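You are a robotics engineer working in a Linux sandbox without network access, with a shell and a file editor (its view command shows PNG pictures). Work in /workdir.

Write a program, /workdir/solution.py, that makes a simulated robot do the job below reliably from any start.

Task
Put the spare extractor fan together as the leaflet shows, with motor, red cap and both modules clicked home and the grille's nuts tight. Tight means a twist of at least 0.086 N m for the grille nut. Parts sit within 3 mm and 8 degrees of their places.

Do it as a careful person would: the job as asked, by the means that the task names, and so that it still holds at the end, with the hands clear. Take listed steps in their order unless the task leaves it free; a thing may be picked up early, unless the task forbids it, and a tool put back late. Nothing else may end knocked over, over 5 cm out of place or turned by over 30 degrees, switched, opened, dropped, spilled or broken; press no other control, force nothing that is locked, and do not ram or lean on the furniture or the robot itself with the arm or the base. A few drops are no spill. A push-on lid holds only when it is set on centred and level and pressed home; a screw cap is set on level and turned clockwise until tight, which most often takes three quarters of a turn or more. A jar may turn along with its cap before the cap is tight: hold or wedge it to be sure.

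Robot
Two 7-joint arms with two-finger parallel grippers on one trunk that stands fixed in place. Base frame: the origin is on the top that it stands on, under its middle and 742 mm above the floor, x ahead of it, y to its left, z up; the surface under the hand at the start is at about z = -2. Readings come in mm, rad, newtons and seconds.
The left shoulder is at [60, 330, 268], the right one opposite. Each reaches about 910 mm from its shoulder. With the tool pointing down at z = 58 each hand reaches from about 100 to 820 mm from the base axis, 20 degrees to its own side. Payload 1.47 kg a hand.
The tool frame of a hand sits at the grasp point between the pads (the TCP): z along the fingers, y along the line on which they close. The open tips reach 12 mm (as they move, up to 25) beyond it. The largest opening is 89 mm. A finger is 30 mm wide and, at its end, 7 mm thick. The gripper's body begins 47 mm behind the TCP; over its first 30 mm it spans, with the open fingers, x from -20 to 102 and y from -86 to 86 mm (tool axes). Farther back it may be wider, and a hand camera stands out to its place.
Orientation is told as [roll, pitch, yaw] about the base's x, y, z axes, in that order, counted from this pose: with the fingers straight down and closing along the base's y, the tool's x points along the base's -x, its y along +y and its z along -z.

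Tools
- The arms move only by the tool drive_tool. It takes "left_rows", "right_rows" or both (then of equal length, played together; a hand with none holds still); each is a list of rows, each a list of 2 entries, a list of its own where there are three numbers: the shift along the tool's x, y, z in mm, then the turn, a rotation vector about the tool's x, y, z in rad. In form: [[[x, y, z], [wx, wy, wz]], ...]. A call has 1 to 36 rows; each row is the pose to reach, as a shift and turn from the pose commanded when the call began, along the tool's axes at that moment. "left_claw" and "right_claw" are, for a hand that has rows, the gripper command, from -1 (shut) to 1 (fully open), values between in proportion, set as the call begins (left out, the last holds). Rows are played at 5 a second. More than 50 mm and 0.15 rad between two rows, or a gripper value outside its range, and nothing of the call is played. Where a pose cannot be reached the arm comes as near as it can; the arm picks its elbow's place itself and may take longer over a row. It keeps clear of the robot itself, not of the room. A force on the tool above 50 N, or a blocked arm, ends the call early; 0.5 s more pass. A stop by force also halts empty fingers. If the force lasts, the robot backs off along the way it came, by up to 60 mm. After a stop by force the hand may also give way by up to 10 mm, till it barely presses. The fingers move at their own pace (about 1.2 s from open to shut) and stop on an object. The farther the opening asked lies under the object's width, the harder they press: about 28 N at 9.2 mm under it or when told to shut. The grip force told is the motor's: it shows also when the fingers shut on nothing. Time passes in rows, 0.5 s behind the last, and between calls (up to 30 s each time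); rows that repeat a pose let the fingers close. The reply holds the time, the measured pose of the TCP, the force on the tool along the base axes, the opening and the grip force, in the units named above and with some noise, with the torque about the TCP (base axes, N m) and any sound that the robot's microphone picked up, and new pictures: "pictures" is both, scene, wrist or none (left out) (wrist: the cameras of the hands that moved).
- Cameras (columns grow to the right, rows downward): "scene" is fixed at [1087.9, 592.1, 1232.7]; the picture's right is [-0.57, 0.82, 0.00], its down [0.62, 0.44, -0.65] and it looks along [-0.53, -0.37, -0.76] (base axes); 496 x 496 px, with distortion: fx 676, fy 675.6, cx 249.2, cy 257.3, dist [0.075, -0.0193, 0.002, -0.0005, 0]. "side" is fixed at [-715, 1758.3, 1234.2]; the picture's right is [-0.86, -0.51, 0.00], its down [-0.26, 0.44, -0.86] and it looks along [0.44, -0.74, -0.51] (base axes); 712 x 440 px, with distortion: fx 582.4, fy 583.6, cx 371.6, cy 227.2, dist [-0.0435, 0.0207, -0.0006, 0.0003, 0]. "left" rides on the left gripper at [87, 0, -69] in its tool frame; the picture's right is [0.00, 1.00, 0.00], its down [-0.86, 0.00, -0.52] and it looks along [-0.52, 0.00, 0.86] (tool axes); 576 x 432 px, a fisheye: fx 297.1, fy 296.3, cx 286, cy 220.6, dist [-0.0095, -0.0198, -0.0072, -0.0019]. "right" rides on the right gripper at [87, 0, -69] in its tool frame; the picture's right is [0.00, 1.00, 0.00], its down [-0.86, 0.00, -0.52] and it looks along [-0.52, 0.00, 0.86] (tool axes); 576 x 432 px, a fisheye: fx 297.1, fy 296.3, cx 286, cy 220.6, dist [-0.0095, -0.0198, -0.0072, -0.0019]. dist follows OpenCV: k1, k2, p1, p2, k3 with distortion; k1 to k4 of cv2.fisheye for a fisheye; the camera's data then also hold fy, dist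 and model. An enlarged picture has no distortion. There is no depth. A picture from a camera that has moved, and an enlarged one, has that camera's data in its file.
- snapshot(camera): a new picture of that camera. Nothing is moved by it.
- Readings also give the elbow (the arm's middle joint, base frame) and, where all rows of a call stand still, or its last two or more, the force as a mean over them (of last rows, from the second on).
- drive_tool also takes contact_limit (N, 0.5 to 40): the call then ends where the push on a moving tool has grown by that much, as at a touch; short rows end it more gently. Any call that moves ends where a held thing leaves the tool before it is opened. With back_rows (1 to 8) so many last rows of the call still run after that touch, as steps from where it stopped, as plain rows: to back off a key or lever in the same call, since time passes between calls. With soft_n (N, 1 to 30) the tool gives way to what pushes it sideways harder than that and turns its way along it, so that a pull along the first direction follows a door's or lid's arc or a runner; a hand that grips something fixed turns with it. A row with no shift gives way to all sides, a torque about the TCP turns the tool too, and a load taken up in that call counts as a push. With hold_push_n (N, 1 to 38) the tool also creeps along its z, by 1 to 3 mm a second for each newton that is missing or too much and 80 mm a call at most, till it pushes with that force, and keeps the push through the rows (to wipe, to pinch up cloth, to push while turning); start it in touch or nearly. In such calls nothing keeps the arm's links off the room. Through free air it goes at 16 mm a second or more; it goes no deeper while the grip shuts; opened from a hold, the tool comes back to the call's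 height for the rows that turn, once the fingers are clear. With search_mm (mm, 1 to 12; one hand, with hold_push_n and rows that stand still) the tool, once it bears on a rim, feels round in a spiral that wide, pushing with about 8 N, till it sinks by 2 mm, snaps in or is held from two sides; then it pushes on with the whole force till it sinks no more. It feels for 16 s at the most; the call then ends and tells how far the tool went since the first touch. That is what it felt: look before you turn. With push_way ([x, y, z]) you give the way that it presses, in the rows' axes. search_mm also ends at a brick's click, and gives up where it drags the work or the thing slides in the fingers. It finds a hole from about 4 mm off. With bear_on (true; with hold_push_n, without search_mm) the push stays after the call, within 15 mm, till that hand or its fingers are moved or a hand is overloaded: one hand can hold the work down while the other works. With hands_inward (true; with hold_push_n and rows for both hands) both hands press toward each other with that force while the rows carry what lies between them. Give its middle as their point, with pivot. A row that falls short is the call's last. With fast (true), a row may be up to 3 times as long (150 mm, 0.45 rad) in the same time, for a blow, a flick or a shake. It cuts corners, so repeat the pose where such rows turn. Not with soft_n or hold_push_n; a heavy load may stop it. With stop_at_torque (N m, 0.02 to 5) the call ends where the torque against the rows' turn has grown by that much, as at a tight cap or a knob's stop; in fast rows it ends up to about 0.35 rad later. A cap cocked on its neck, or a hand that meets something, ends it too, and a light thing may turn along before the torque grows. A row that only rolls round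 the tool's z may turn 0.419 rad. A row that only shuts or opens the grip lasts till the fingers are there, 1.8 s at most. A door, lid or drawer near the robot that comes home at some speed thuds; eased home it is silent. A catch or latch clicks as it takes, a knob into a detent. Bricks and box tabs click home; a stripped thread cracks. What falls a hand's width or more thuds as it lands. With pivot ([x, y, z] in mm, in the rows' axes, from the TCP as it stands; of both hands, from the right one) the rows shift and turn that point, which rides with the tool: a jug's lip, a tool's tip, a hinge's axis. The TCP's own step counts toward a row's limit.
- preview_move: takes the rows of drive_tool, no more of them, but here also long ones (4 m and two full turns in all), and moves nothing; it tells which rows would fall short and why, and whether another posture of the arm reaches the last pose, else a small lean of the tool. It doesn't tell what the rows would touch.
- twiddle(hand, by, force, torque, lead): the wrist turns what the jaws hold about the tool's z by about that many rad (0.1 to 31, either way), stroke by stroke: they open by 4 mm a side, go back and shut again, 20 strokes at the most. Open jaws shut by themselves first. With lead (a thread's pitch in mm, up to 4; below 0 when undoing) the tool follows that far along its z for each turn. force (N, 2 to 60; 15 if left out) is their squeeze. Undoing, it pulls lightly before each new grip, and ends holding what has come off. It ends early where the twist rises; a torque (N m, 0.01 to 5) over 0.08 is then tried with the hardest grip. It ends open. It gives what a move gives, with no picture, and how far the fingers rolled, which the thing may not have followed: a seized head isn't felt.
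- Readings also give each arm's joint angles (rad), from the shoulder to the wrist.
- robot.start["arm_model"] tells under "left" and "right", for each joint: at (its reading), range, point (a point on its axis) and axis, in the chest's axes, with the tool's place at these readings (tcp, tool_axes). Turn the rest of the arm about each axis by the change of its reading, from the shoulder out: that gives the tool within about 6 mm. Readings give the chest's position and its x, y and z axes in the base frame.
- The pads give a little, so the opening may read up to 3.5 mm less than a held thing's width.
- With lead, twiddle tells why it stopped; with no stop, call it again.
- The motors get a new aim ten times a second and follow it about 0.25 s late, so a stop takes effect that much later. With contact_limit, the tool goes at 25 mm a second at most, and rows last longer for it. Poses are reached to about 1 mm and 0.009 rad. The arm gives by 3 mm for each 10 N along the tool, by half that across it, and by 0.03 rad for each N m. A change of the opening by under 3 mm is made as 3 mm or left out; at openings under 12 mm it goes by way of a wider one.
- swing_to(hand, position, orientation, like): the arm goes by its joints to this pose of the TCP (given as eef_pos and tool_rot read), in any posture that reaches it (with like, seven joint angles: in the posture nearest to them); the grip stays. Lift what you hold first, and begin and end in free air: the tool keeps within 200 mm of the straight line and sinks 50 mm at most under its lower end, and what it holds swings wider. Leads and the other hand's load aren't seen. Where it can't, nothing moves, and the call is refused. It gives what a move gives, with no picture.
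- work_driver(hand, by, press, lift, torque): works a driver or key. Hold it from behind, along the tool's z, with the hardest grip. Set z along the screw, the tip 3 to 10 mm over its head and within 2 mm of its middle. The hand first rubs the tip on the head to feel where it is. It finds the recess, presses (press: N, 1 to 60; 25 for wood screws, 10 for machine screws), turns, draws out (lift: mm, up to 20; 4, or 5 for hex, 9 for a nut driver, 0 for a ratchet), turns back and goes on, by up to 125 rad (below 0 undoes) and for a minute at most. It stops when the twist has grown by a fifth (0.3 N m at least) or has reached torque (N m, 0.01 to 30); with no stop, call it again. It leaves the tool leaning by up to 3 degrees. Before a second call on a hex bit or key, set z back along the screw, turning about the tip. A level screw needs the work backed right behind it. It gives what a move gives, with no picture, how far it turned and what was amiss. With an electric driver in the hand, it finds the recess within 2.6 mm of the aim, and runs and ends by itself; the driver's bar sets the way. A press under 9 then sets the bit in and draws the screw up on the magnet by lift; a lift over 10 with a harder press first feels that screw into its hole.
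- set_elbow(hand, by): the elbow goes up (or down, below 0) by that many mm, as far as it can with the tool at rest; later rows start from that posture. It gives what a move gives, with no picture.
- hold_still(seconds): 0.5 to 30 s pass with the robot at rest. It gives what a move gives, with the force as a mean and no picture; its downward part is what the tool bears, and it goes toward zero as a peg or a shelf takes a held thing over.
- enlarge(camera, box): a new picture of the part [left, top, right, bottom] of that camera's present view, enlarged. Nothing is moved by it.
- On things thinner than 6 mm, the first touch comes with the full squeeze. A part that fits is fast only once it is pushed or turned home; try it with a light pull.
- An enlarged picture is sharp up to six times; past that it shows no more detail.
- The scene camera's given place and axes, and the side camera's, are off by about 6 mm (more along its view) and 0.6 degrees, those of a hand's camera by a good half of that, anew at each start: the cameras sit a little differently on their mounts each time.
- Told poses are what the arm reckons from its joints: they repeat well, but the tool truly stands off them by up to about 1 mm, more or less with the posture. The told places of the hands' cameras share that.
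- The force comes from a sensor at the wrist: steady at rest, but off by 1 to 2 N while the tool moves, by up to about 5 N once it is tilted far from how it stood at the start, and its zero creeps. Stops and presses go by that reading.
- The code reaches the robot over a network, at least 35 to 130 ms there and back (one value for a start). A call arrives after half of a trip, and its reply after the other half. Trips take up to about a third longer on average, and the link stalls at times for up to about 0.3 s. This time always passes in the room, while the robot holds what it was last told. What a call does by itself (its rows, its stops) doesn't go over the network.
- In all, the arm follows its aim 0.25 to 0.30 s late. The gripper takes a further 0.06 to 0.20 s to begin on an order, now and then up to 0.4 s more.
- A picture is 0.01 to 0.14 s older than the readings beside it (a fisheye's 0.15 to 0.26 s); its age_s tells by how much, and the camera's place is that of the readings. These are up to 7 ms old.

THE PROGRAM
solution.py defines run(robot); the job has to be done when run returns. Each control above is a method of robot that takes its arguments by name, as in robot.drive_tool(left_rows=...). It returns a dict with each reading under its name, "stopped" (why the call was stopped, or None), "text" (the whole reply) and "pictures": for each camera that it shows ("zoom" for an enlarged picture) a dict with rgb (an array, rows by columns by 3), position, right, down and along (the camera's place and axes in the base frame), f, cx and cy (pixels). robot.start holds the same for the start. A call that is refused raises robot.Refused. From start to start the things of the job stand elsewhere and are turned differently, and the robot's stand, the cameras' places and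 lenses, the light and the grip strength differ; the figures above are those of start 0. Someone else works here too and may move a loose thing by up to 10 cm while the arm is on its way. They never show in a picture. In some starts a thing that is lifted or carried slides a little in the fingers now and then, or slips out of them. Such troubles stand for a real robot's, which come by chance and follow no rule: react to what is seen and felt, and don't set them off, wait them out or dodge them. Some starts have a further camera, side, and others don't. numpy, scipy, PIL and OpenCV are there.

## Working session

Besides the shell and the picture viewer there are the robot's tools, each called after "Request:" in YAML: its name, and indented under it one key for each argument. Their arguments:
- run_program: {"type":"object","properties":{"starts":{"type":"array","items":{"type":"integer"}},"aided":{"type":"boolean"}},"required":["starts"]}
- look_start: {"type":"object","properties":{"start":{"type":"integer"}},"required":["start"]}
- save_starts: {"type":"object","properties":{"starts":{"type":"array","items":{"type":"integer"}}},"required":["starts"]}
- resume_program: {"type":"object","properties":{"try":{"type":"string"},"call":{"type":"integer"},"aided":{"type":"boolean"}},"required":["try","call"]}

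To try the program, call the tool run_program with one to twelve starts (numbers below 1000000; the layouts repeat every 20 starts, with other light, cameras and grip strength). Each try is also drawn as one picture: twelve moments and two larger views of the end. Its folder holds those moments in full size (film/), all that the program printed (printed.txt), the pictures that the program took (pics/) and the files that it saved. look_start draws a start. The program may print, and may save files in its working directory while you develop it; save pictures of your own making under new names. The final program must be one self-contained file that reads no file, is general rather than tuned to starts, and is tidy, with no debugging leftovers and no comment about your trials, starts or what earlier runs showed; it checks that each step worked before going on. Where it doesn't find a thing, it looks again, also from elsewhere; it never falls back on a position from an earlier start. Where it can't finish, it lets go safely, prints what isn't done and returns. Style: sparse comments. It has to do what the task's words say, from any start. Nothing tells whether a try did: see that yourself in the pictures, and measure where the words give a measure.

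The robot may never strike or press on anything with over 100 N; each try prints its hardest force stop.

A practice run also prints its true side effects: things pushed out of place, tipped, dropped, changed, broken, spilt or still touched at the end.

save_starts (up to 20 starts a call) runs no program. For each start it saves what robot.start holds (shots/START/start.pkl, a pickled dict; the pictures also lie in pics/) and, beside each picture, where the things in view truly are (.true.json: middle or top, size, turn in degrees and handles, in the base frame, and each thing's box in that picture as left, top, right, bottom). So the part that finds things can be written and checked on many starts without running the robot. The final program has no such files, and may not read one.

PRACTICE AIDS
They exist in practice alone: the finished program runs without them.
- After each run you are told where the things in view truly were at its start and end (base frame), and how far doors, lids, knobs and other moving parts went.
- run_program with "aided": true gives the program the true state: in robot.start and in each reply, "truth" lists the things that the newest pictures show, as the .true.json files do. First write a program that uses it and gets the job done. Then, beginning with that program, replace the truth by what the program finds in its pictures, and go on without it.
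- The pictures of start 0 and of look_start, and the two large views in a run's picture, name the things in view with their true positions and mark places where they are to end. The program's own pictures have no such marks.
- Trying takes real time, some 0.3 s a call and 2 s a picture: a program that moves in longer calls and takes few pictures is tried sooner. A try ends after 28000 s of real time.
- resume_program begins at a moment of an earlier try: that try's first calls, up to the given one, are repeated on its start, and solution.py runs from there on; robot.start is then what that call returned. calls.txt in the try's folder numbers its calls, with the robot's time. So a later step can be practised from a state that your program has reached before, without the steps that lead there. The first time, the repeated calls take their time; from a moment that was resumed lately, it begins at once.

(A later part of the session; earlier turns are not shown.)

```bash
cd /workdir && cat src/a_geom.py src/b_models.py src/c_view.py src/d_find.py src/devtail.py
```

```text
"""Assemble the extractor fan: motor, impeller, cap, two modules, grille and two nuts.

Things are found by their colours, measured by fitting edge models to enlarged pictures of the
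hand cameras, and put in place by touch. Lengths are in mm; a pose is a 4 x 4 matrix.
"""
from dataclasses import dataclass, field

import cv2
import numpy as np
from scipy.ndimage import uniform_filter1d
from scipy.optimize import least_squares
from scipy.spatial import ConvexHull
from scipy.spatial.transform import Rotation

PI = np.pi
inv = np.linalg.inv
norm = np.linalg.norm


class Mishap(Exception):
    """A step went wrong and may be tried again."""


class GiveUp(Exception):
    """The job cannot go on."""


# ---------------------------------------------------------------- geometry

def frame(x=0, y=0, z=0, yaw=0, pitch=0, roll=0):
    pose = np.eye(4)
    pose[:3, :3] = Rotation.from_euler('xyz', [roll, pitch, yaw]).as_matrix()
    pose[:3, 3] = x, y, z
    return pose


FINGERS_DOWN = frame(pitch=PI)


def apply(pose, points):
    return np.asarray(points, float) @ pose[:3, :3].T + pose[:3, 3]


def wrap(angle, period=2 * PI):
    return (angle + period / 2) % period - period / 2


def yaw_of(pose):
    return np.arctan2(pose[1, 0], pose[0, 0])


def tilt_of(pose):
    return np.arccos(np.clip(pose[2, 2], -1, 1))


def nudged(pose, change, axes=np.eye(3)):
    """The pose shifted by change[:3] and turned about its origin by change[3:], in these axes."""
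    out = pose.copy()
    out[:3, :3] = Rotation.from_rotvec(axes @ change[3:]).as_matrix() @ pose[:3, :3]
    out[:3, 3] += axes @ change[:3]
    return out


def gap(a, b):
    return norm(a[:2, 3] - b[:2, 3])


def ring(r, z, x=0, y=0, n=40):
    """Edge points of a circle, each with its tangent."""
    a = np.linspace(0, 2 * PI, n, endpoint=False)
    return np.c_[x + r * np.cos(a), y + r * np.sin(a), z + 0 * a, -np.sin(a), np.cos(a), 0 * a]


def line(a, b, n):
    way = np.subtract(b, a)
    return np.c_[a + np.linspace(0.1, 0.9, n)[:, None] * way, np.tile(way / norm(way), (n, 1))]


def corners(a, b, z, x=0, y=0):
    return np.array([[x + i * a / 2, y + j * b / 2, z] for i, j in ((-1, -1), (1, -1), (1, 1), (-1, 1))])


def outline(a, b, z, x=0, y=0, n=10):
    c = corners(a, b, z, x, y)
    return np.vstack([line(c[i - 1], c[i], n) for i in range(4)])


def box_edges(a, b, z0, z1, x=0, y=0, n=10):
    uprights = [line(p, q, n) for p, q in zip(corners(a, b, z0, x, y), corners(a, b, z1, x, y))]
    return np.vstack([outline(a, b, z0, x, y, n), outline(a, b, z1, x, y, n), *uprights])


def hull(*points):
    """A convex solid, given by its bounding planes."""
    return np.unique(ConvexHull(np.vstack([p[:, :3] for p in points])).equations.round(5), axis=0)


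def box(a, b, z0, z1, x=0, y=0):
    return hull(corners(a, b, z0, x, y), corners(a, b, z1, x, y))


def drum(r, z0, z1, x=0, y=0):
    return hull(ring(r, z0, x, y, 24), ring(r, z1, x, y, 24))


def hidden(points, eye, solids, margin):
    """Which points lie behind one of the solids, grown by the margin, as seen from the eye."""
    out = np.zeros(len(points), bool)
    for planes in solids:
        slope = (eye - points) @ planes[:, :3].T + 1e-9
        t = (margin - points @ planes[:, :3].T - planes[:, 3]) / slope
        out |= np.where(slope < 0, t, 0).max(1).clip(0) < np.where(slope > 0, t, 1).min(1)
    return out


# ---------------------------------------------------------------- the fan's parts

TRAY = 4
DECK = 50
LID = 78
STUD_TIP = 90
STUDS = ((-55, 74), (55, -74))


def hue(degrees, width):
    def cue(rgb):
        h, s, v = cv2.split(cv2.cvtColor(rgb / 255, cv2.COLOR_RGB2HSV))
        return np.clip(2 - abs(wrap(h - degrees, 360)) / width, 0, 1) * np.clip(5 * s - 1.25, 0, 1) * (v > 0.1)
    return cue


def darkness(rgb):
    return -np.log(rgb.max(2) + 10)


def yellowness(rgb):
    return np.log((rgb[..., :2].min(2) + 10) / (rgb[..., 2] + 10)).clip(0.05)


@dataclass
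class Blob:
    """From above, the cue is stronger at the inner radius than at the outer one."""
    cue: callable
    height: float
    inner: float
    outer: float


@dataclass(eq=False)
class Shape:
    """A thing's looks, with its origin in the middle of its underside."""
    name: str
    radius: float
    height: float
    period: float
    blob: Blob
    edges: list
    solids: list
    tubes: list = field(default_factory=list)

    def middle(self, pose):
        return apply(pose, [0, 0, self.height / 2])

    def seen_edges(self, pose, view):
        eye = apply(inv(pose), view.eye)
        edges = list(self.edges)
        for r, z0, z1 in self.tubes:
            if norm(eye[:2]) > 1.5 * r:
                for side in (-1, 1):
                    a = np.arctan2(eye[1], eye[0]) + side * np.arccos(r / norm(eye[:2]))
                    x, y = r * np.cos(a), r * np.sin(a)
                    edges.append(line([x, y, z0], [x, y, z1], int((z1 - z0) / 2.5)))
        edges = np.vstack(edges)
        edges = edges[~hidden(edges[:, :3], eye, self.solids, -0.15)]
        return edges[view.sees(apply(pose, edges[:, :3]))]


def module(name, length, cue):
    return Shape(name, np.hypot(length, 24) / 2, 34, PI, Blob(cue, 24, 11, length / 2 + 13),
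                 [box_edges(length, 24, 0, 33, n=12), ring(5, 33.8, n=16)], [box(length, 24, 0, 33)])


def blades():
    blade = np.array([[18, -8.2, 3.5], [42.8, -13.2, 1.8], [42.8, 13.2, 10.8], [18, 8.2, 9.1]])
    return [line(*apply(frame(yaw=2 * PI * k / 7), blade[i:i + 2]), 5) for k in range(7) for i in range(3)]


HOUSING = Shape('housing', 121, DECK, 2 * PI, Blob(darkness, DECK, 42, 54),
                [outline(150, 190, DECK, n=22), ring(48, DECK), outline(53, 33, DECK + 0.4, y=73),
                 outline(41, 33, DECK + 0.4, y=-73), outline(19, 10, DECK + 0.4, x=-59.5, n=5)],
                [box(150, 190, 0, DECK)] + [drum(5, DECK, STUD_TIP, *s) for s in STUDS])
MOTOR = Shape('motor', 24, 62, 2 * PI, Blob(yellowness, 34, 4, 13),
              [ring(19.3, 0.5), ring(19, 30), ring(7, 32, n=24), ring(3.2, 62, n=12),
               box_edges(6, 8.8, 6, 24, x=-21.4, n=5)],
              [drum(20, 0.5, 29), drum(7, 29, 32), drum(4, 32, 61), box(6, 8.8, 6, 24, x=-21.4)],
              [(20, 1, 29), (4, 33, 61)])
IMPELLER = Shape('impeller', 45, 22, 2 * PI / 7, Blob(hue(174, 12), 10, 24, 52),
                 [ring(18.9, 21.7), ring(4.3, 21.5, n=20), *blades()], [drum(18.9, 0, 21.5)])
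CAP = Shape('red cap', 12, 15.6, 0, Blob(hue(357, 9), 8, 10, 16),
            [ring(12.1, 0), ring(12.1, 10)], [drum(12.1, 0, 10)], [(12.1, 0, 10)])
TIMER = module('timer module', 44, hue(217, 12))
SENSOR = module('damp sensor module', 32, hue(122, 16))
GRILLE = Shape('grille', 121, 44, PI, Blob(darkness, 28, 46, 54),
               [outline(150, 190, 28, n=30), ring(49.5, 28)] + [ring(3.6, 28, *s, n=12) for s in STUDS],
               [box(150, 190, 0, 28), drum(20, 28, 44)])
NUT = Shape('nut', 13, 16, 0, Blob(darkness, 8, 11, 17),
            [ring(12.9, 0.1), ring(13, 14.5), ring(11.5, 16)], [hull(ring(13, 0.2), ring(13, 14.5), ring(11.5, 16))],
            [(13.2, 1, 14)])


# ---------------------------------------------------------------- measuring in pictures

def camera_pose(picture):
    pose = np.eye(4)
    pose[:3] = np.column_stack([picture[k] for k in ('right', 'down', 'along', 'position')])
    return pose


class View:
    """A picture, the pose of its camera and the solids (with their poses) that block the sight."""

    def __init__(self, picture, pose, blockers=()):
        self.picture, self.pose, self.blockers = picture, pose, list(blockers)
        self.rgb = picture['rgb']

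    @property
    def eye(self):
        return self.pose[:3, 3]

    def project(self, points):
        pic = self.picture
        q = (np.atleast_2d(points) - self.eye) @ self.pose[:3, :3]
        if pic.get('model') == 'fisheye':
            r = np.hypot(q[:, 0], q[:, 1]) + 1e-9
            angle = np.minimum(np.arctan2(r, q[:, 2]), 1.3)
            scale = angle * np.polyval([*pic['dist'][::-1], 1], angle ** 2) / r
        else:
            scale = 1 / np.maximum(q[:, 2], 1)
        return q[:, :2] * scale[:, None] * [pic['f'], pic.get('fy', pic['f'])] + [pic['cx'], pic['cy']]

    def sees(self, points):
        uv, rays = self.project(points), points - self.eye
        seen = (uv > 5).all(1) & (uv < np.subtract(self.rgb.shape[1::-1], 6)).all(1)
        seen &= rays @ self.pose[:3, 2] > np.cos(1.0) * norm(rays, axis=1)
        for solids, pose in self.blockers:
            back = inv(pose)
            seen[seen] = ~hidden(apply(back, points[seen]), apply(back, self.eye), solids, 0.6)
        return seen

    def colours(self, points):
        at = self.project(points)[None].astype(np.float32)
        return cv2.remap(self.rgb, at, None, cv2.INTER_LINEAR)[0].astype(np.float32)

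    def pixels_per_mm(self, point):
        return self.picture['f'] / max((point - self.eye) @ self.pose[:3, 2], 20)

    def project_edges(self, edges, pose):
        """Pixels and pixel normals of a shape's edge points."""
        uv = self.project(apply(pose, edges[:, :3]))
        way = self.project(apply(pose, edges[:, :3] + 0.1 * edges[:, 3:])) - uv
        return uv, np.c_[-way[:, 1], way[:, 0]] / (norm(way, axis=1)[:, None] + 1e-9)

    def edge_maps(self, scale):
        """How clearly the shrunk picture shows an edge, for each of 12 normal directions."""
        small = cv2.resize(self.tones(), None, fx=scale, fy=scale, interpolation=cv2.INTER_AREA)
        gx, gy = cv2.Sobel(small, -1, 1, 0) / 4, cv2.Sobel(small, -1, 0, 1) / 4
        maps = np.array([norm(gx * np.cos(a) + gy * np.sin(a), axis=2) for a in np.arange(12) * PI / 12])
        maps = (maps - 1.2 * np.roll(maps, 6, 0)).clip(0)
        return (maps / (maps + 25)).astype(np.float32)

    def tones(self):
        # The root evens out the contrast of dark and bright things.
        return cv2.GaussianBlur(20 * np.sqrt(self.rgb.astype(np.float32) + 10), (0, 0), 0.8)

    def nearest_edges(self, uv, normals, reach):
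        """Sub-pixel edges along the normals, and whether each is a clear one."""
        steps = np.arange(-np.ceil(reach) - 2, np.ceil(reach) + 2.1, 0.5)
        tones, profile = self.tones(), 0
        for aside in (-3, -1.5, 0, 1.5, 3):
            start = uv + aside * normals[:, ::-1] * [-1, 1]
            at = (start[:, None] + steps[:, None] * normals[:, None]).astype(np.float32)
            profile = profile + cv2.remap(tones, at, None, cv2.INTER_LINEAR, borderMode=cv2.BORDER_REPLICATE) / 5
        rise, steps = norm(profile[:, 4:] - profile[:, :-4], axis=2), steps[3:-3]
        before, here, after = rise[:, :-2], rise[:, 1:-1], rise[:, 2:]
        merit = (here >= before) * (here > after) * here * np.exp(-(steps / reach) ** 2)
        best = np.arange(len(uv)), merit.argmax(1)
        a, b, c = before[best], here[best], after[best]
        offset = steps[best[1]] + 0.25 * np.clip((a - c) / (a - 2 * b + c - 1e-6), -1, 1)
        return uv + offset[:, None] * normals, (merit[best] > 0) & (b > 7)


def search(shape, view, poses, reach, cell, axes=np.eye(3)[:2]):
    """The best match among the poses, each shifted over a grid along two axes."""
    middle = shape.middle(poses[0])
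    scale = min(1, 1 / (cell * view.pixels_per_mm(middle)))
    maps = view.edge_maps(scale)
    maps[:, [0, -1]] = maps[:, :, [0, -1]] = 0
    steps = np.arange(-reach, reach + 0.01, cell)
    shifts = np.dstack(np.meshgrid(steps, steps)).reshape(-1, 2)
    best = 0, poses[0]
    for pose in poses:
        edges = shape.seen_edges(pose, view)
        if len(edges) < 15:
            continue
        uv, normals = view.project_edges(edges, pose)
        points = apply(pose, edges[:, :3])
        slopes = np.array([view.project(points + axis) - uv for axis in axes])
        at = ((uv + 0.5 + np.tensordot(shifts, slopes, 1)) * scale).astype(int)
        way = np.round(np.arctan2(normals[:, 1], normals[:, 0]) * 12 / PI).astype(int) % 12
        merit = maps[way, at[..., 1].clip(0, maps.shape[1] - 1), at[..., 0].clip(0, maps.shape[2] - 1)].mean(1)
        if merit.max() > best[0]:
            best = merit.max(), frame(*shifts[merit.argmax()] @ axes) @ pose
    return best[1]


def refine(shape, views, pose, spread, cell=1.0, axes=np.eye(3)):
    """Fit the pose to the edges in the views; also gives the share of the edges that match.

    spread tells how far each of the three shifts and three turns may be off.
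    """
    spread, change, share = np.array(spread, float), np.zeros(6), 0
    spread[5] *= bool(shape.period)
    for reach in (2 * cell, cell, 0.6, 0.4):
        now, matches, total = nudged(pose, change * spread, axes), [], 0
        for view in views:
            edges = shape.seen_edges(now, view)
            if len(edges) < 15:
                return now, 0
            density = view.pixels_per_mm(shape.middle(now))
            uv, normals = view.project_edges(edges, now)
            found, clear = view.nearest_edges(uv, normals, max(2, reach * density))
            matches.append((view, edges[clear, :3], found[clear], normals[clear], max(1.2, 0.4 * density)))
            total += len(edges)

        def misfit(c):
            trial = nudged(pose, c * spread, axes)
            return np.concatenate([((v.project(apply(trial, p)) - uv) * n).sum(1) / unit
                                   for v, p, uv, n, unit in matches])

        for _ in range(4):
            error = misfit(change)
            slope = np.column_stack([(misfit(change + 1e-3 * e) - error) / 1e-3 for e in np.eye(6)])
            weighted = slope.T / (1 + (error / reach) ** 2)
            change = change - np.linalg.solve(weighted @ slope + np.eye(6), weighted @ error + change)
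        share = (abs(misfit(change)) < 1).sum() / total
    return nudged(pose, change * spread, axes), share


def turned(shape, pose, span, cell):
    """The pose turned about the upright through its middle, in steps over the span."""
    count = int(span * max(shape.radius, shape.height / 2) / cell / 1.5) // 2 * 2 + 1
    middle = frame(*shape.middle(pose))
    return [middle @ frame(yaw=span * (k - count // 2) / count) @ inv(middle) @ pose for k in range(count)]


def spots(shape, views, level):
    """Places on the level where the shape's colour stands out in all the views, the likeliest first."""
    blob, cell = shape.blob, 2
    grid = np.dstack(np.meshgrid(np.arange(80, 700, cell), np.arange(-640, 640, cell), level + blob.height))
    points, merits = grid.reshape(-1, 3), []
    for view in views:
        uv = view.project(points).reshape(*grid.shape[:2], 2).astype(np.float32)
        cue = cv2.GaussianBlur(blob.cue(view.rgb.astype(np.float32)), (0, 0), 0.8)
        cue = cv2.remap(cue, uv, None, cv2.INTER_LINEAR, borderMode=cv2.BORDER_REPLICATE)
        inner, outer = (np.array([np.roll(cue, p[:2].round().astype(int), (0, 1)) for p in ring(r / cell, 0, n=20)])
                        for r in (blob.inner, blob.outer))
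        merit = cv2.GaussianBlur(np.tanh((inner - outer) / 0.15).mean(0), (0, 0), (blob.outer - blob.inner) / 12)
        coarse = grid[2::5, 2::5]
        seen = view.sees(coarse.reshape(-1, 3)).reshape(coarse.shape[:2]).repeat(5, 0).repeat(5, 1)
        merits.append(np.where(seen, cv2.dilate(merit, np.ones((int(blob.inner / 16) * 2 + 3,) * 2)), np.nan))
    merit = np.nan_to_num(merits, nan=0.5).min(0) + 0.2 * np.nan_to_num(merits, nan=-0.5).mean(0)
    merit = cv2.GaussianBlur(merit, (0, 0), 1.5)
    found = []
    while merit.max() > 0.42 and len(found) < 5:
        found.append(points[merit.argmax(), :2])
        merit[norm(grid[..., :2] - found[-1], axis=2) < blob.outer + 8] = 0
    return [frame(*xy, level) for xy in found]


def plug_turn(view, pose):
    """The turn that brings the motor's plug to where the view shows orange."""
    around = ring(22.3, 24, n=120)[:, :3] * [-1, -1, 1]
    rgb = view.colours(apply(pose, around))
    orange = ((rgb[:, 0] - rgb[:, 2]) / (rgb[:, 0] + rgb[:, 2] + 30)).clip(0) ** 2
    return frame(yaw=2 * PI * uniform_filter1d(orange, 7, mode='wrap').argmax() / len(around))


def match(shape, view, guess, reach, span=2 * PI, heights=(0,)):
    """The upright pose near the guess that fits the view best, and the share of its edges that match."""
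    cell = np.clip(shape.radius / 40, 1, 2.5)
    poses = [frame(z=z) @ p for z in heights for p in turned(shape, guess, min(span, shape.period), cell)]
    pose = search(shape, view, poses, reach, cell)
    if shape is MOTOR and span > PI:
        pose = search(shape, view, turned(shape, pose @ plug_turn(view, pose), 0.5, cell), 2, cell)
    return refine(shape, [view], pose, [5, 5, 1 + np.ptp(heights) / 4, 0.005, 0.005, 0.1], cell)


def sunk(pose, view, z):
    """The pose moved along the line of sight to that height."""
    ray = pose[:3, 3] - view.eye
    return frame(*ray * (z - pose[2, 3]) / ray[2]) @ pose


def solve_mount(views, fits, height):
    """The camera's error on its mount that makes all the fits one level housing at that height.

    Also gives that housing and the misfit that is left.
    """
    marks = corners(150, 190, DECK)

    def poses(c):
        return nudged(np.eye(4), c[:6]), frame(c[6], c[7], height, c[8])

    def misfit(c):
        error, housing = poses(c)
        offsets = [(View(v.picture, v.pose @ error).project(apply(housing, marks)) - v.project(apply(fit, marks)))
                   / v.pixels_per_mm(fit[:3, 3]) for v, fit in zip(views, fits)]
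        return np.r_[np.ravel(offsets), c[:3] / 20, c[3:6] / 0.025]

    best = least_squares(misfit, np.r_[np.zeros(6), fits[0][:2, 3], yaw_of(fits[0])], x_scale='jac')
    return *poses(best.x), best.fun[:-6].std()




# ---- development only
import pickle as _pickle, time as _time, traceback as _tb, sys as _sys
_T = open('trace.txt', 'w')
def _say(*a):
    print(*a, file=_T, flush=True)
def _p6(p):
    return ' '.join(f'{v:.1f}' for v in np.r_[p[:3, 3], np.degrees(Rotation.from_matrix(p[:3, :3]).as_euler('xyz'))])
class _Recorder:
    def __init__(s, robot):
        s.robot, s.start, s.Refused, s.log = robot, robot.start, robot.Refused, []
    def __getattr__(s, name):
        def call(**kw):
            r = getattr(s.robot, name)(**kw)
            slim = dict(r); slim['pictures'] = {c: {k: v for k, v in p.items() if k != 'rgb'} for c, p in r.get('pictures', {}).items()}
            s.log.append((name, kw, slim))
            for p in r.get('pictures', {}).values(): p['call'] = len(s.log)
            h = kw.get('hand') or ('left' if 'left_rows' in kw else 'right')
            opt = ' '.join(f'{k.replace(h + "_", "")}={len(v) if "rows" in k else round(v, 2) if isinstance(v, float) else v}' for k, v in kw.items() if k not in ('hand', 'push_way', 'pivot'))
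            if h + '_eef_pos' in r:
                more = [l for l in r['text'].split('\n') if not l.startswith(('time', 'left_', 'right_', 'chest', 'head pan', 'stops so far'))]
                _say(len(s.log), h[0].upper(), '' if name == 'drive_tool' else name, opt, '>', *r[h + '_eef_pos'], '|', *r[h + '_tool_rot'], 'F', *r.get(h + '_mean force', r[h + '_wrist_force']), 'Tz', r[h + '_wrist_torque'][2], 'w', r[h + '_width'], 'g', r[h + '_grasp_force'], 't', r['time'], *more)
            elif name == 'preview_move':
                _say(len(s.log), name, slim)
            return r
        return call
_fits = []
_refine = refine
def refine(shape, views, pose, *a, **k):
    p, sh = _refine(shape, views, pose, *a, **k)
    who = _sys._getframe(1)
    while who.f_code.co_name in ('match', '<genexpr>', '<listcomp>'): who = who.f_back
    _say('    fit', len(_fits), who.f_code.co_name, shape.name, _p6(p), f'{sh:.2f}')
    _fits.append((who.f_code.co_name, shape.name, pose, p, sh, [(v.picture.get('call'), v.pose, v.blockers) for v in views]))
    return p, sh
def _traced(name, show):
    f = getattr(Job, name)
    def g(self, *a, **k):
        if show is None: _say('==', name, *[x.name for x in a if hasattr(x, 'name')])
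        r = f(self, *a, **k)
        if show: _say('  #', name, show(self, r, *a))
        return r
    setattr(Job, name, g)
for _n in ('take', 'insert', 'click_home', 'screw_tight', 'recover', 'find_housing'): _traced(_n, None)
_traced('height_over_seat', lambda j, r, h, s: f'{s.name} {r:.1f} rel ' + _p6(inv(j.housing @ s.seat) @ h.tool @ h.load.pose))
_traced('best_grip', lambda j, r, *a: np.round(r, 2))
_traced('calibrate', lambda j, r, h: f'{h.name} mount {_p6(h.mount_error)} housing {_p6(j.housing)}')
_traced('look_in_hand', lambda j, r, h: h.load.shape.name + ' ' + _p6(FINGERS_DOWN @ h.load.pose))
_print = print
def print(*a, **k):
    if 'file' not in k: _print('!!', *a, file=_T, flush=True)
    _print(*a, **k)
_run = run
def run(robot):
    global _REC
    _REC = _Recorder(robot); t0 = _time.time()
    try:
        _run(_REC)
    except Exception:
        _say(_tb.format_exc()); print(_tb.format_exc()[-400:])
    finally:
        st = dict(robot.start); st['pictures'] = {c: {k: v for k, v in p.items() if k != 'rgb'} for c, p in st.get('pictures', {}).items()}
        _pickle.dump((st, _REC.log), open('log.pkl', 'wb')); _pickle.dump(_fits, open('fits.pkl', 'wb'))
        print('wall', round(_time.time() - t0), 'cpu', round(_time.process_time()))
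```

```bash
cd /workdir && ./tr.sh 019_start22 82 116 220; cat show.py; cat tr.sh; ls runs/019_start22
```

```text
82 L r5 > 263.8 94.5 189.7 | 0.003 0.002 0.63 F -0.34 0.27 0.19 w 49.6 left joints allow a turn about the tool's z of: [2.443, -5.585]
== take left red cap
83 L r14 claw=1.0 > 335.1 160.5 299.5 | -0.002 0.178 -0.253 F -0.05 -0.04 -0.2 w 88.8 left joints allow a turn about the tool's z of: [1.745, -5.934]
85 L r8 claw=1.0 > 334.5 299.6 300.9 | -0.002 0.181 0.189 F 0.09 0.24 -0.52 w 88.8 left joints allow a turn about the tool's z of: [1.92, -6.283]
    fit 21 find_part red cap 196.1 358.8 0.4 -0.0 -0.0 0.0 0.99
88 preview every row
  # best_grip [ 3.14 -0.28]
89 L r31 claw=1.0 > 202.7 358.7 189.1 | -0.001 -0.279 -3.138 F 0.41 -0.25 -0.78 w 88.8 left joints allow a turn about the tool's z of: [2.443, -2.967]
    fit 22 measure_part red cap 195.7 358.0 0.5 -0.0 -0.1 0.0 1.00
    fit 23 measure_part red cap 195.8 358.0 0.7 -0.0 -0.2 0.0 1.00
91 L r6 > 203.0 358.8 52.0 | -0.001 -0.279 -3.14 F 0.58 -0.18 -0.94 Tz -0.03 w 88.8 left joints allow a turn about the tool's z of: [2.618, -2.793]
    fit 24 measure_part red cap 195.4 357.9 1.7 -0.0 -0.2 0.0 0.90
    fit 25 measure_part red cap 195.7 357.9 2.0 -0.0 -0.2 0.0 0.90
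93 L r4 claw=-0.1 > 201.7 358.5 45.3 | -0.004 -0.281 -3.14 F 0.07 -0.1 -0.21 w 40.4 left joints allow a turn about the tool's z of: [2.443, -2.793]
94 L r3 cl=6 > 201.3 358.4 29.8 | -0.002 -0.282 -3.14 F 0.0 -0.3 -0.2 w 40.4 left joints allow a turn about the tool's z of: [2.443, -2.793]
95 L r1 claw=-0.73 > 201.3 358.4 29.8 | -0.002 -0.282 -3.14 F -0.11 -0.23 -0.19 Tz -0.03 w 23.6 g 27.9 left joints allow a turn about the tool's z of: [2.443, -2.793]
    fit 26 look_in_hand red cap 194.3 358.3 1.3 0.1 -0.1 -0.0 0.65
    fit 27 look_in_hand red cap 201.2 358.3 6.2 0.0 1.7 -0.0 0.84
  # look_in_hand red cap -6.5 0.2 -22.7 -0.0 -14.5 179.9
== insert left red cap
97 L r18 > 263.1 93.9 124.5 | 0.0 -0.255 -2.252 F 0.31 -0.45 -0.38 w 23.6 g 28.0 left joints allow a turn about the tool's z of: [5.411, -2.269]
    fit 28 look_in_hand red cap 264.1 94.7 100.7 -0.0 0.1 50.9 0.71
    fit 29 look_in_hand red cap 259.6 89.2 95.7 -0.1 9.2 50.9 0.64
  # look_in_hand red cap -7.2 0.3 -22.7 -0.0 -14.5 179.9
    fit 30 locate_housing housing 264.1 94.8 -3.2 0.2 0.1 5.9 1.00
100 L r3 > 263.2 94.7 116.4 | 0.0 -0.255 -2.252 F 0.33 -0.1 -0.3 w 23.6 g 28.0 left joints allow a turn about the tool's z of: [5.411, -2.269]
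101 L r6 cl=5 > 263.8 94.0 92.1 | 0.0 -0.255 -2.252 F -0.1 0.0 0.6 w 23.6 g 27.2 left joints allow a turn about the tool's z of: [5.411, -2.269] STOP6 the force on the tool change
102 L r6 push=4 > 263.8 94.0 92.1 | 0.002 -0.255 -2.252 F -0.38 0.16 3.6 w 23.6 g 28.0 left joints allow a turn about the tool's z of: [5.411, -2.269]
  # height_over_seat red cap 13.0 rel 0.7 -0.1 13.0 -0.2 0.1 45.1
103 L r6 push=8 > 263.8 94.1 92.1 | 0.004 -0.255 -2.253 F 0.04 -0.28 7.79 w 23.6 g 27.8 left joints allow a turn about the tool's z of: [5.411, -2.269]
  # height_over_seat red cap 13.0 rel 0.7 0.0 13.0 -0.3 0.1 45.0
104 L r6 push=8 search_mm=3 > 261.4 87.9 82.9 | 0.005 -0.246 -2.253 F -0.43 -0.5 7.39 w 23.6 g 28.1 left joints allow a turn about the tool's z of: [5.411, -1.92] the left tool went since the first touch: [-2.5, -6.1, -9
  # height_over_seat red cap 3.8 rel -2.2 -5.8 3.8 -0.3 -0.4 45.0
== click_home left red cap
105 L r6 push=15 > 261.6 87.8 82.7 | 0.012 -0.246 -2.255 F -1.7 -1.82 14.18 w 23.6 g 27.6 left joints allow a turn about the tool's z of: [5.411, -1.92]
106 L r6 push=1 > 261.3 88.0 82.9 | 0.003 -0.248 -2.253 F -0.51 -0.02 1.28 w 23.6 g 27.9 left joints allow a turn about the tool's z of: [5.411, -1.92]
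107 L r1 claw=-0.2 > 261.6 88.0 81.7 | 0.003 -0.248 -2.253 F -0.14 -0.15 1.04 w 35.6 left joints allow a turn about the tool's z of: [5.411, -1.92]
108 L r7 > 262.5 88.1 105.5 | 0.007 -0.002 -2.252 F 0.11 -0.06 -0.29 w 35.6 left joints allow a turn about the tool's z of: [5.585, -2.094]
109 L r1 claw=-1.0 > 262.4 88.3 105.4 | 0.003 0.0 -2.251 F 0.08 -0.19 -0.28 w 0.0 g 22.6 left joints allow a turn about the tool's z of: [5.585, -2.094]
110 L r6 push=4 > 262.5 88.9 94.8 | 0.003 0.0 -2.251 F 0.29 -0.36 -0.18 w 0.0 g 22.8 left joints allow a turn about the tool's z of: [4.887, -2.094]
111 L r6 push=4 > 262.8 88.5 87.1 | 0.004 0.003 -2.251 F -0.61 0.23 1.8 w 0.0 g 22.0 left joints allow a turn about the tool's z of: [4.887, -2.094]
112 L r6 push=4 > 262.8 88.5 87.1 | 0.004 0.002 -2.251 F -1.43 0.66 3.93 w 0.0 g 22.5 left joints allow a turn about the tool's z of: [4.887, -2.094]
113 L r6 push=15 > 263.0 88.4 87.0 | 0.014 0.007 -2.25 F -0.99 0.52 14.76 Tz 0.03 w 0.0 g 22.2 left joints allow a turn about the tool's z of: [4.887, -2.094]
!! Trying the red cap again: the red cap did not click home.
== recover left
114 L r6 push=1 > 262.7 88.5 87.2 | 0.003 0.0 -2.251 F 0.28 -0.12 1.08 w 0.0 g 22.7 left joints allow a turn about the tool's z of: [4.887, -2.094]
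115 L r1 claw=-0.73 > 262.7 88.5 87.1 | 0.003 0.0 -2.251 F 0.0 -0.14 0.26 w 12.0 left joints allow a turn about the tool's z of: [4.887, -2.094]
116 L r5 > 262.5 88.7 189.7 | 0.003 0.0 -2.251 F -0.24 0.22 0.22 Tz -0.03 w 12.0 left joints allow a turn about the tool's z of: [5.76, -2.094]
== take left red cap
"""show.py run cols scale items... ; item = fN (fit) or N (call)"""
import sys,pickle
from c1 import *
import lib
run=sys.argv[1]; st,log=rec.load('runs/'+run); fits=pickle.load(open(f'runs/{run}/fits.pkl','rb'))
SH={s.name:s for s in vars(lib).values() if isinstance(s,Shape)}
pic=lambda n:list(log[n-1][2]['pictures'].values())[0]
L=[];lab=[]
for it in sys.argv[4:]:
    if it[0]=='f':
        who,name,p0,p,sh,vs=fits[int(it[1:])]
        for n,pose,bl in vs[-1:]:
            L.append(draw(SH[name],View(pic(n),pose,bl),p)); lab.append(f'{it} c{n} {who} {sh:.2f}')
    else: L.append(pic(int(it))['rgb']); lab.append(it)
mont(L,'v/m.png',int(sys.argv[2]),float(sys.argv[3]),lab)
#!/bin/bash
# tr.sh run from to : compact trace between call numbers
awk -v a=$2 -v b=$3 '/^[0-9]/{n=$1} n>=a && n<=b' runs/$1/trace.txt | sed -E 's/stopped in row ([0-9]+) \([a-z]+ hand\): (.{0,28}).*/STOP\1 \2/; s/ head pan, tilt: \[[^]]*\]//; s/ stops so far: [0-9]+, the hardest at [0-9]+ N//; s/hold_push_n/push/; s/contact_limit/cl/; s/stop_at_torque/sat/; s/ rows=/r/; s/ t [0-9.]+//; s/preview_move.*(every row|fall short).*/preview \1/; s/ g -?0\.[0-9]//; s/ Tz -?0\.0[0-2]? / /' | cut -c1-${4:-190}
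calls.txt
film
film.png
fits.pkl
log.pkl
pics
printed.txt
solution.py
trace.txt
```

```bash
cd /workdir && sed -i 's/s\/ head pan, tilt/s\/ (left|right) joints allow[^]]*\\]\/\/; s\/ head pan, tilt/' tr.sh && python3 show.py 019_start22 2 0.9 f25 f26 f27 f28
```

```text
(no output)
```

View /workdir/v/m.png

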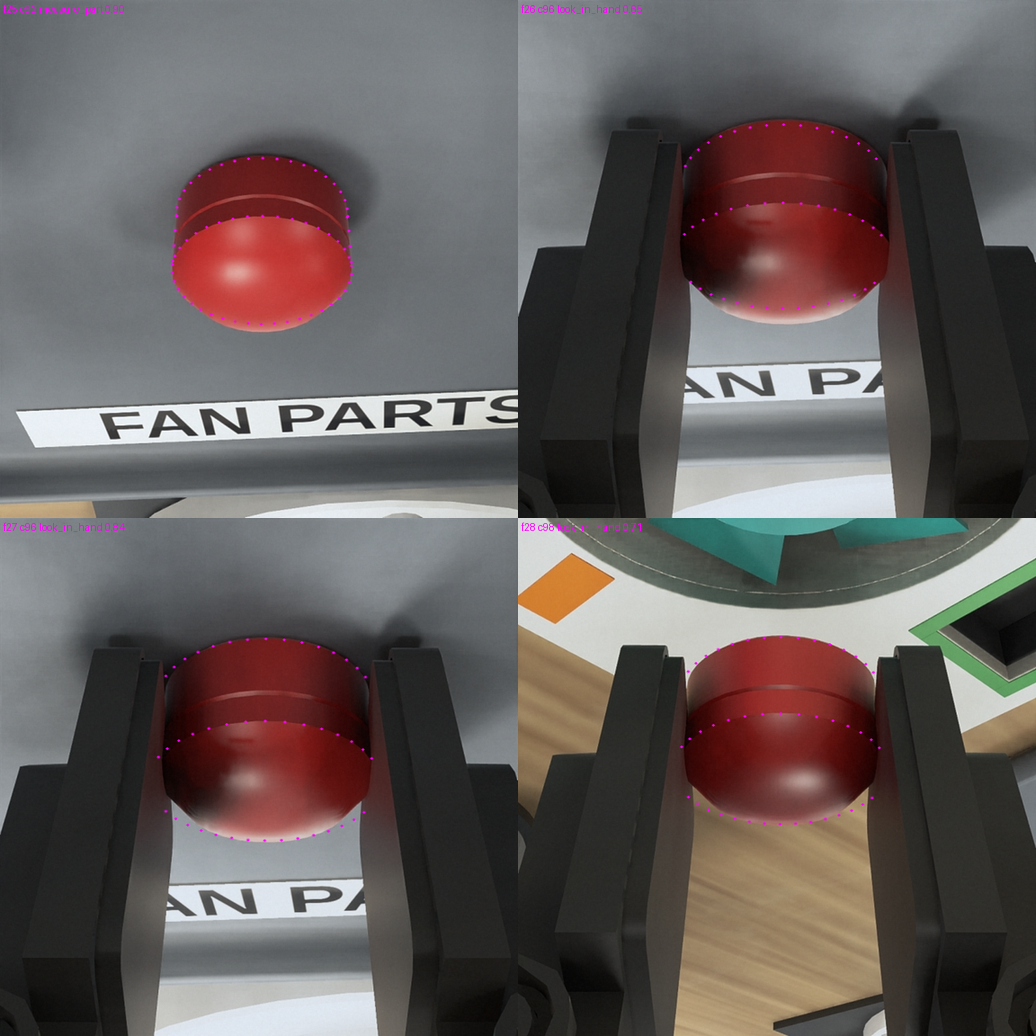

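```bash
cd /workdir && python3 sm.py 019_start33 019_start31 | cut -c1-420; n=$(grep -n "slipped" runs/019_start33/trace.txt | head -1 | cut -d: -f1); sed -n "$((n-14)),$((n+16))p" runs/019_start33/trace.txt | sed -E 's/ (left|right) joints allow[^]]*\]//' | cut -c1-330
```

```text
##### 019_start33

[1] find_housing: f1.00 c.99 c.99 c.90 p4:/4N c.99 left mount 1.3 2.1 0.3 0.0 -0.0 0.3 housing 322.2 -40.6 -8.3 0.0 0.0 1.4 
[17] motor: f.96 [0 0] m1.00 m1.00 m.97 m.97 l.99 | l.97 h1.00 p4:/-1N p4:/1N p4:/3N h=1.3 | p15:1.2/13N p4:13.8/1N p4:13.8/4N p15:13.6/15N SNAP(20N z50.4) 
[55] impeller: f.86 [0. 0.] m.87 m.87 m.88 m.89 l.89 | l.85 l.86 h.97 p4:/-0N p4:/-0N p4:/-0N p4:/2N h=0.4 
[81] cap: f.91 [1.05 0. ] m1.00 m1.00 m1.00 m1.00 l.94 | l.88 h1.00 p4:/3N h=6.7 p8:6.2/7N p8s:1.4/8N | p15:1.1/15N p4:14.0/0N p4:13.8/4N p15:13.5/15N SNAP(17N z89.5) 
[115] module: f.93 [0 0] m1.00 m1.00 m1.00 m1.00 l.87 | l.97 h.90 p4:/1N p4:/3N h=10.3 p8:9.2/7N | p15:5.6/13N p4:19.2/0N p4:19.2/4N p15:19.0/14N SNAP(29N z85.2) 
[157] module: f.92 [ 1.57 -0.2 ] m1.00 m1.00 m1.00 m1.00 l.85 l.83 | l.26 l.78 h1.00 p4:/1N p4:/4N h=10.4 p8:9.1/7N | p15:5.7/14N p4:15.0/0N p4:14.5/4N p15:14.3/15N SNAP(24N z85.7) c.96 c.99 c.99 p4:-9.8/4N c.99 right mount 1.3 -1.1 -9.3 0.0 0.1 0.1 housing 316.2 -39.9 -8.5 0.0 0.0 0.7 
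[207] grille: f.92 [3.78 0. ] m.86 m.86 m.96 m.96 l.93 | h1.00 STOP@226(held thing left the tool; the ) 
!! Trying the grille again: the grille slipped out of the fingers. 
[226] recover: 
[229] grille: f.90 [3.78 0. ] m.87 m.88 m.95 m.95 l.95 | h1.00 l.93 l.98 p4:/-1N p4:/0N p4:/3N h=-0.3 
[258] nut: f.49 f.92 [5.24 0. ] m.98 m.98 m.97 m.97 l.97 | l1.00 h.97 p4:/1N p4:/4N h=5.6 | T@360r17=-0.02 0.19 0.24 0.25 
[367] nut: f.93 [5.24 0. ] m.96 m.96 m.98 m.98 l.97 | l.95 h.84 p4:/0N p4:/3N h=6.0 | T@468r17=0.0 0.11 0.18 0.22 0.24 
!! The fan is put together. 
!! wall 1490 cpu 13
##### 019_start31

[1] find_housing: f1.00 c1.00 c1.00 c1.00 p4:/5N c1.00 left mount -0.0 1.8 -7.8 -0.1 0.2 -0.6 housing 291.8 18.6 -4.9 0.0 0.0 4.8 
[17] motor: f.90 [0.4 0.12] m.97 m.97 m.98 m.99 l.97 | l.94 h1.00 p4:/-1N p4:/0N p4:/3N h=1.7 | p15:1.3/14N p4:12.7/1N p4:12.6/4N p15:12.3/15N SNAP(15N z53.8) 
[52] impeller: f.87 [0. 0.] m.92 m.91 m.92 m.91 l.95 | l.90 h.90 p4:/0N p4:/0N p4:/0N p4:/1N h=0.4 
[78] cap: f.96 [ 2.62 -0.2 ] m.99 m.99 m.96 m.96 l1.00 | l.94 h1.00 p4:/3N h=7.6 p8:7.7/8N p8s:1.8/8N STOP@100(ank and bears again, or is hel) | p15:1.3/15N p4:13.3/0N p4:12.6/3N p15:12.3/14N SNAP(21N z92.8) 
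[113] module: f.96 [0 0] m1.00 m1.00 m1.00 m1.00 l.96 | l.92 h.99 p4:/1N p4:/3N h=9.5 | p15:4.8/13N p4:20.8/1N p4:18.3/3N p15:18.1/14N SNAP(22N z88.8) 
[150] module: f.99 [ 3.14 -0.28] m.97 m.97 m.98 m.90 l.96 | l.97 h1.00 p4:/3N h=14.0 p8:14.0/8N p8s:7.0/7N STOP@172(ank and bears again, or is hel) | p15:4.5/14N p4:19.2/1N p4:16.4/3N p15:16.1/14N SNAP(21N z89.4) c1.00 c.99 c.95 p4:-7.5/4N c.96 right mount 0.9 -0.4 3.4 0.1 -0.1 0.2 housing 290.6 19.4 -5.3 0.0 0.0 4.3 
[198] grille: f.99 [0.64 0. ] m.95 m.95 m.98 m.98 l.92 | h1.00 l.94 l.98 p4:/-2N p4:/-0N p4:/3N h=-0.8 
[227] nut: f.80 [5.76 0. ] m.93 m.94 m.99 m.99 l1.00 | l.95 h1.00 p4:/0N p4:/4N h=6.2 | T@328r18=-0.04 0.14 0.17 0.11 0.14 
[336] nut: f.21 f.15 f.20 f.16 f.19 f.17 f.53 f.22 f.44 f.31 f.60 [0. 0.] m.34 m.35 
!! Trying the second nut again: the nut is not where it was. 
[361] recover: 
[364] nut: f.18 f.16 f.21 f.20 f.21 f.54 f.17 f.48 f.36 f.23 f.50 f.16 f.59 f.29 f.12 f.08 f.06 f.12 f.11 f.07 f.74 [ 4.19 -0.36] m.96 m.95 m.89 m.91 l.95 | l.96 h.95 p4:/0N p4:/4N h=6.1 | T@501r17=-0.09 0.09 0.15 0.18 0.21 
!! The fan is put together. 
!! wall 1450 cpu 15
    fit 53 measure_part grille 401.3 -314.0 -4.5 0.0 0.0 9.1 0.86
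    fit 54 measure_part grille 401.3 -314.0 -4.5 0.1 0.1 9.1 0.86
218 R  rows=5 > 400.3 -314.5 76.0 | 0.002 -0.002 -2.344 F 0.62 -0.13 -0.4 Tz -0.01 w 88.8 g 0.0 t 342.4
    fit 55 measure_part grille 401.2 -313.7 -4.6 0.1 0.2 9.1 0.96
    fit 56 measure_part grille 401.2 -313.7 -4.6 0.1 0.2 9.1 0.96
220 R  rows=4 claw=0.26 > 401.0 -313.4 68.8 | 0.002 -0.002 -2.344 F 0.42 -0.26 -0.05 Tz 0.0 w 55.6 g 0.1 t 343.9
221 R  rows=4 contact_limit=6 > 401.4 -313.5 51.5 | 0.002 -0.002 -2.344 F 0.4 0.0 -0.1 Tz -0.01 w 55.6 g 0.0 t 345.3
222 R  rows=1 claw=-0.37 > 401.4 -314.4 51.2 | 0.002 -0.002 -2.344 F 0.42 -0.26 0.07 Tz 0.03 w 39.6 g 28.3 t 346.7
    fit 57 look_in_hand grille 401.5 -314.3 -4.6 0.0 0.2 9.1 0.93
  # look_in_hand grille -0.3 -0.1 -55.8 0.2 0.2 143.4
== insert right grille
224 L  rows=14 claw=1.0 > 325.9 175.3 220.4 | -0.752 0.304 0.096 F -0.06 0.04 -1.13 Tz 0.01 w 88.8 g 0.0 t 351.3
    fit 58 locate_housing housing 317.2 -39.3 -8.5 -0.1 0.0 0.6 1.00
226 R  rows=20 > 401.2 -313.9 145.8 | 0.002 0.0 -2.344 F 0.4 -0.3 -0.3 Tz -0.01 w 27.6 g 0.1 t 353.0 stopped in row 5 (right hand): the held thing left the tool; the commanded pose is now the measured one
!! Trying the grille again: the grille slipped out of the fingers.
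== recover right
227 R  rows=1 claw=-0.11 > 401.0 -314.2 146.0 | 0.002 -0.002 -2.344 F 0.46 -0.18 -0.21 Tz -0.01 w 39.6 g 0.0 t 354.2
228 R  rows=4 > 400.6 -313.9 190.3 | 0.002 -0.002 -2.344 F 0.11 -0.13 0.16 Tz 0.0 w 39.6 g 0.0 t 355.6
229 L  rows=14 > 320.3 440.8 300.3 | 0.0 0.003 0.798 F -0.53 0.26 -0.2 Tz 0.01 w 88.8 g 0.2 t 358.9
== take right grille
230 R  rows=28 claw=1.0 > 335.4 -159.3 299.8 | 0.0 0.178 0.251 F 0.21 0.42 -0.24 Tz 0.01 w 88.8 g 0.2 t 365.1
232 R  rows=8 claw=1.0 > 335.3 -300.8 299.7 | 0.003 0.178 -0.187 F 0.14 0.19 0.04 Tz 0.01 w 88.8 g 0.1 t 367.4
    fit 59 find_part grille 398.1 -312.1 -4.5 0.0 0.0 10.1 0.90
235 preview_move {'stopped': None, 'text': "right hand would fall short: row 6, 7, 8 (row 6: the arm would meet the robot's body; short by 1.0 mm and 1.082 rad; another posture of the arm reaches the last pose)", 'right hand would fall short': "row 6, 7, 8 (row 6: the arm would meet the robot's body; short by 1.0 mm and 1.082 ra
236 preview_move {'stopped': None, 'text': 'every row is in reach', 'every row is in reach': '', 'pictures': {}}
  # best_grip [3.78 0.  ]
237 R  rows=24 claw=1.0 > 397.7 -312.8 185.1 | -0.002 -0.002 -2.327 F 0.68 -0.08 -0.54 Tz 0.01 w 88.8 g 0.0 t 373.4
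    fit 60 measure_part grille 398.5 -312.1 -4.3 0.1 0.1 10.1 0.87
    fit 61 measure_part grille 398.5 -312.1 -4.3 0.1 0.1 10.1 0.88
239 R  rows=5 > 398.6 -312.5 75.8 | -0.002 -0.002 -2.327 F 0.69 -0.04 -0.55 Tz 0.0 w 88.8 g 0.1 t 375.1
    fit 62 measure_part grille 398.2 -312.3 -4.5 0.1 0.1 10.1 0.95
```

```bash
cd /workdir && for r in runs/019_start* runs/017_start*; do echo $r; grep "# look_in_hand" $r/trace.txt | sed 's/  # look_in_hand //; s/damp sensor module/sensor/; s/timer module/timer/; s/red cap/cap/' | awk '{printf "%s %s,%s,%s|", substr($1,1,3),$2,$4,$6} END{print ""}'; done
```

```text
runs/019_start21
mot -0.3,-42.2,0.4|mot -0.2,-42.2,0.5|imp -0.3,-37.2,0.1|imp -0.4,-37.2,0.1|cap 0.2,-27.4,0.1|cap -0.1,-27.4,0.1|sen 0.9,-44.2,0.1|sen 0.4,-44.2,0.2|tim 0.9,-44.8,-0.1|tim 1.2,-48.1,-0.1|gri 0.0,-55.6,-0.0|gri 0.1,-55.6,-0.0|nut 0.1,-28.4,-5.8|nut 0.7,-28.5,-5.4|nut -2.5,-31.2,-10.4|nut -2.3,-31.2,-10.3|
runs/019_start22
mot -5.6,-44.0,-14.6|mot -5.5,-43.9,-14.6|imp -1.0,-36.8,0.0|imp -0.5,-36.7,-0.1|cap -6.5,-22.7,-14.5|cap -7.2,-22.7,-14.5|
runs/019_start23
mot -0.0,-42.0,-0.0|mot -0.2,-42.0,0.1|imp -0.9,-37.9,-0.3|imp -0.9,-37.8,-0.2|cap 0.7,-26.8,-0.1|cap 0.5,-26.8,-0.1|sen -0.4,-44.9,0.2|sen 0.1,-48.0,-1.4|tim 0.1,-44.7,-0.2|tim 0.3,-44.5,-0.1|gri -0.5,-55.7,0.2|gri -0.3,-62.1,0.2|nut -3.1,-31.5,10.3|nut -1.5,-33.2,10.0|nut -0.4,-28.9,-5.7|nut 1.7,-28.7,-5.5|
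runs/019_start25
mot 0.6,-42.7,0.1|mot 0.7,-42.7,0.0|imp 0.1,-37.8,-0.1|imp 0.0,-37.8,-0.0|cap -0.7,-28.7,-5.9|cap -0.2,-28.6,-5.9|sen 0.4,-44.1,-0.5|sen 0.4,-44.1,-0.6|tim -3.7,-45.8,-11.2|tim -3.9,-45.7,-11.4|gri -0.3,-56.0,0.0|gri -0.7,-56.0,-0.1|nut 0.2,-28.7,0.2|nut -0.2,-28.8,0.2|nut -2.3,-31.2,-10.2|nut -2.1,-31.3,-10.1|
runs/019_start26
mot -0.3,-42.6,-0.4|mot -0.1,-42.6,-0.3|imp 0.5,-37.7,0.0|imp 0.2,-37.8,0.0|cap 0.5,-26.7,0.2|cap 0.3,-26.7,0.4|sen 0.3,-44.2,-0.1|sen 0.5,-44.2,-0.1|tim 0.1,-44.5,0.0|tim 0.0,-44.5,-0.0|gri 0.3,-56.2,0.0|gri 0.2,-56.3,0.1|nut -1.3,-30.0,-0.0|nut -1.2,-30.0,-0.1|nut 0.2,-27.8,-0.1|nut 0.7,-27.8,-0.7|
runs/019_start27
mot -0.4,-42.7,0.3|mot -0.2,-42.6,0.3|imp 0.2,-37.3,-0.1|imp 0.2,-37.3,-0.0|cap 0.4,-26.8,-0.1|cap 0.1,-26.8,-0.1|sen -0.2,-44.6,0.0|sen -0.2,-44.5,-0.7|tim 0.3,-44.0,-0.2|tim 0.1,-44.0,-0.1|gri 0.3,-55.5,-0.1|gri 0.2,-55.5,-0.0|nut 0.2,-27.8,-0.1|nut 0.5,-27.8,-0.2|nut -0.3,-29.1,-5.8|nut -0.1,-29.2,-5.8|
runs/019_start31
mot 1.7,-43.4,-6.0|mot 1.5,-43.4,-6.0|imp 0.0,-37.6,-0.2|imp -0.1,-37.4,-0.2|cap -0.2,-28.6,-10.2|cap -0.4,-28.6,-10.1|sen -0.2,-44.5,-0.1|sen -0.2,-44.4,-0.2|tim -6.0,-46.2,-15.8|tim -6.1,-46.2,-15.8|gri -0.0,-55.1,-0.0|gri 0.0,-55.3,0.1|nut 0.0,-27.4,0.0|nut 0.2,-27.4,-0.1|nut -2.0,-31.2,-10.0|nut -1.9,-31.2,-10.0|
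runs/019_start33
mot 0.0,-42.5,0.4|mot 0.3,-42.5,0.4|imp -0.2,-37.4,0.2|imp -0.2,-37.3,0.2|cap 0.6,-26.9,0.1|cap 0.7,-26.9,0.1|sen 0.2,-44.4,0.5|sen 0.8,-44.5,-0.3|tim -3.5,-45.5,-0.2|tim -4.7,-47.9,-0.2|gri -0.3,-55.8,0.2|gri 0.2,-55.2,0.1|gri -0.2,-55.4,-0.0|nut 0.1,-27.4,0.1|nut -0.2,-27.4,0.1|nut 0.7,-26.8,-0.0|nut 0.7,-26.8,-0.0|
runs/017_start0
mot -0.5,-42.4,0.4|mot -0.6,-42.3,0.3|imp -0.9,-37.7,-0.1|imp -0.9,-37.7,-0.1|cap 0.1,-26.5,-0.0|cap 1.3,-27.4,-6.5|sen -0.3,-44.3,-0.4|sen 0.0,-44.3,-1.0|tim 0.5,-44.4,0.1|tim 0.4,-44.4,0.1|gri -0.1,-55.5,0.3|gri -0.4,-55.2,0.2|nut -2.2,-31.1,-0.0|nut -1.8,-31.0,-0.0|nut -0.1,-27.7,-0.7|nut 0.3,-27.5,-1.2|
runs/017_start16
mot -0.0,-42.8,-0.5|mot -0.2,-42.7,-0.5|imp 0.0,-37.2,0.1|imp 0.2,-37.3,-0.0|cap 0.2,-27.3,-0.0|cap -0.4,-27.3,-0.0|sen 1.3,-45.2,-0.3|sen 1.7,-45.2,-0.2|tim 0.9,-44.0,-0.1|tim 0.6,-44.1,-0.1|gri -0.0,-55.3,0.0|gri 0.2,-55.3,0.0|nut -0.1,-27.8,-0.1|nut -0.3,-27.9,-0.2|nut 0.1,-27.6,-0.7|nut -0.1,-27.5,-0.6|
runs/017_start2
mot -4.7,-44.0,-14.9|mot -4.9,-44.1,-15.0|
runs/017_start4
mot -0.2,-42.5,-0.6|mot 0.2,-42.6,-0.4|imp 0.6,-37.5,-0.1|imp 0.3,-37.6,0.1|cap -0.4,-23.4,0.8|cap -1.0,-22.7,0.1|sen 0.3,-44.5,0.1|sen 0.2,-44.5,0.0|tim 0.7,-44.1,0.2|tim 0.9,-44.2,0.2|gri 0.5,-55.2,-0.0|gri 0.4,-59.6,0.1|nut 0.4,-28.9,-3.5|nut 0.1,-29.0,-3.4|nut -3.2,-31.4,-10.4|nut -0.1,-33.9,-9.8|
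```

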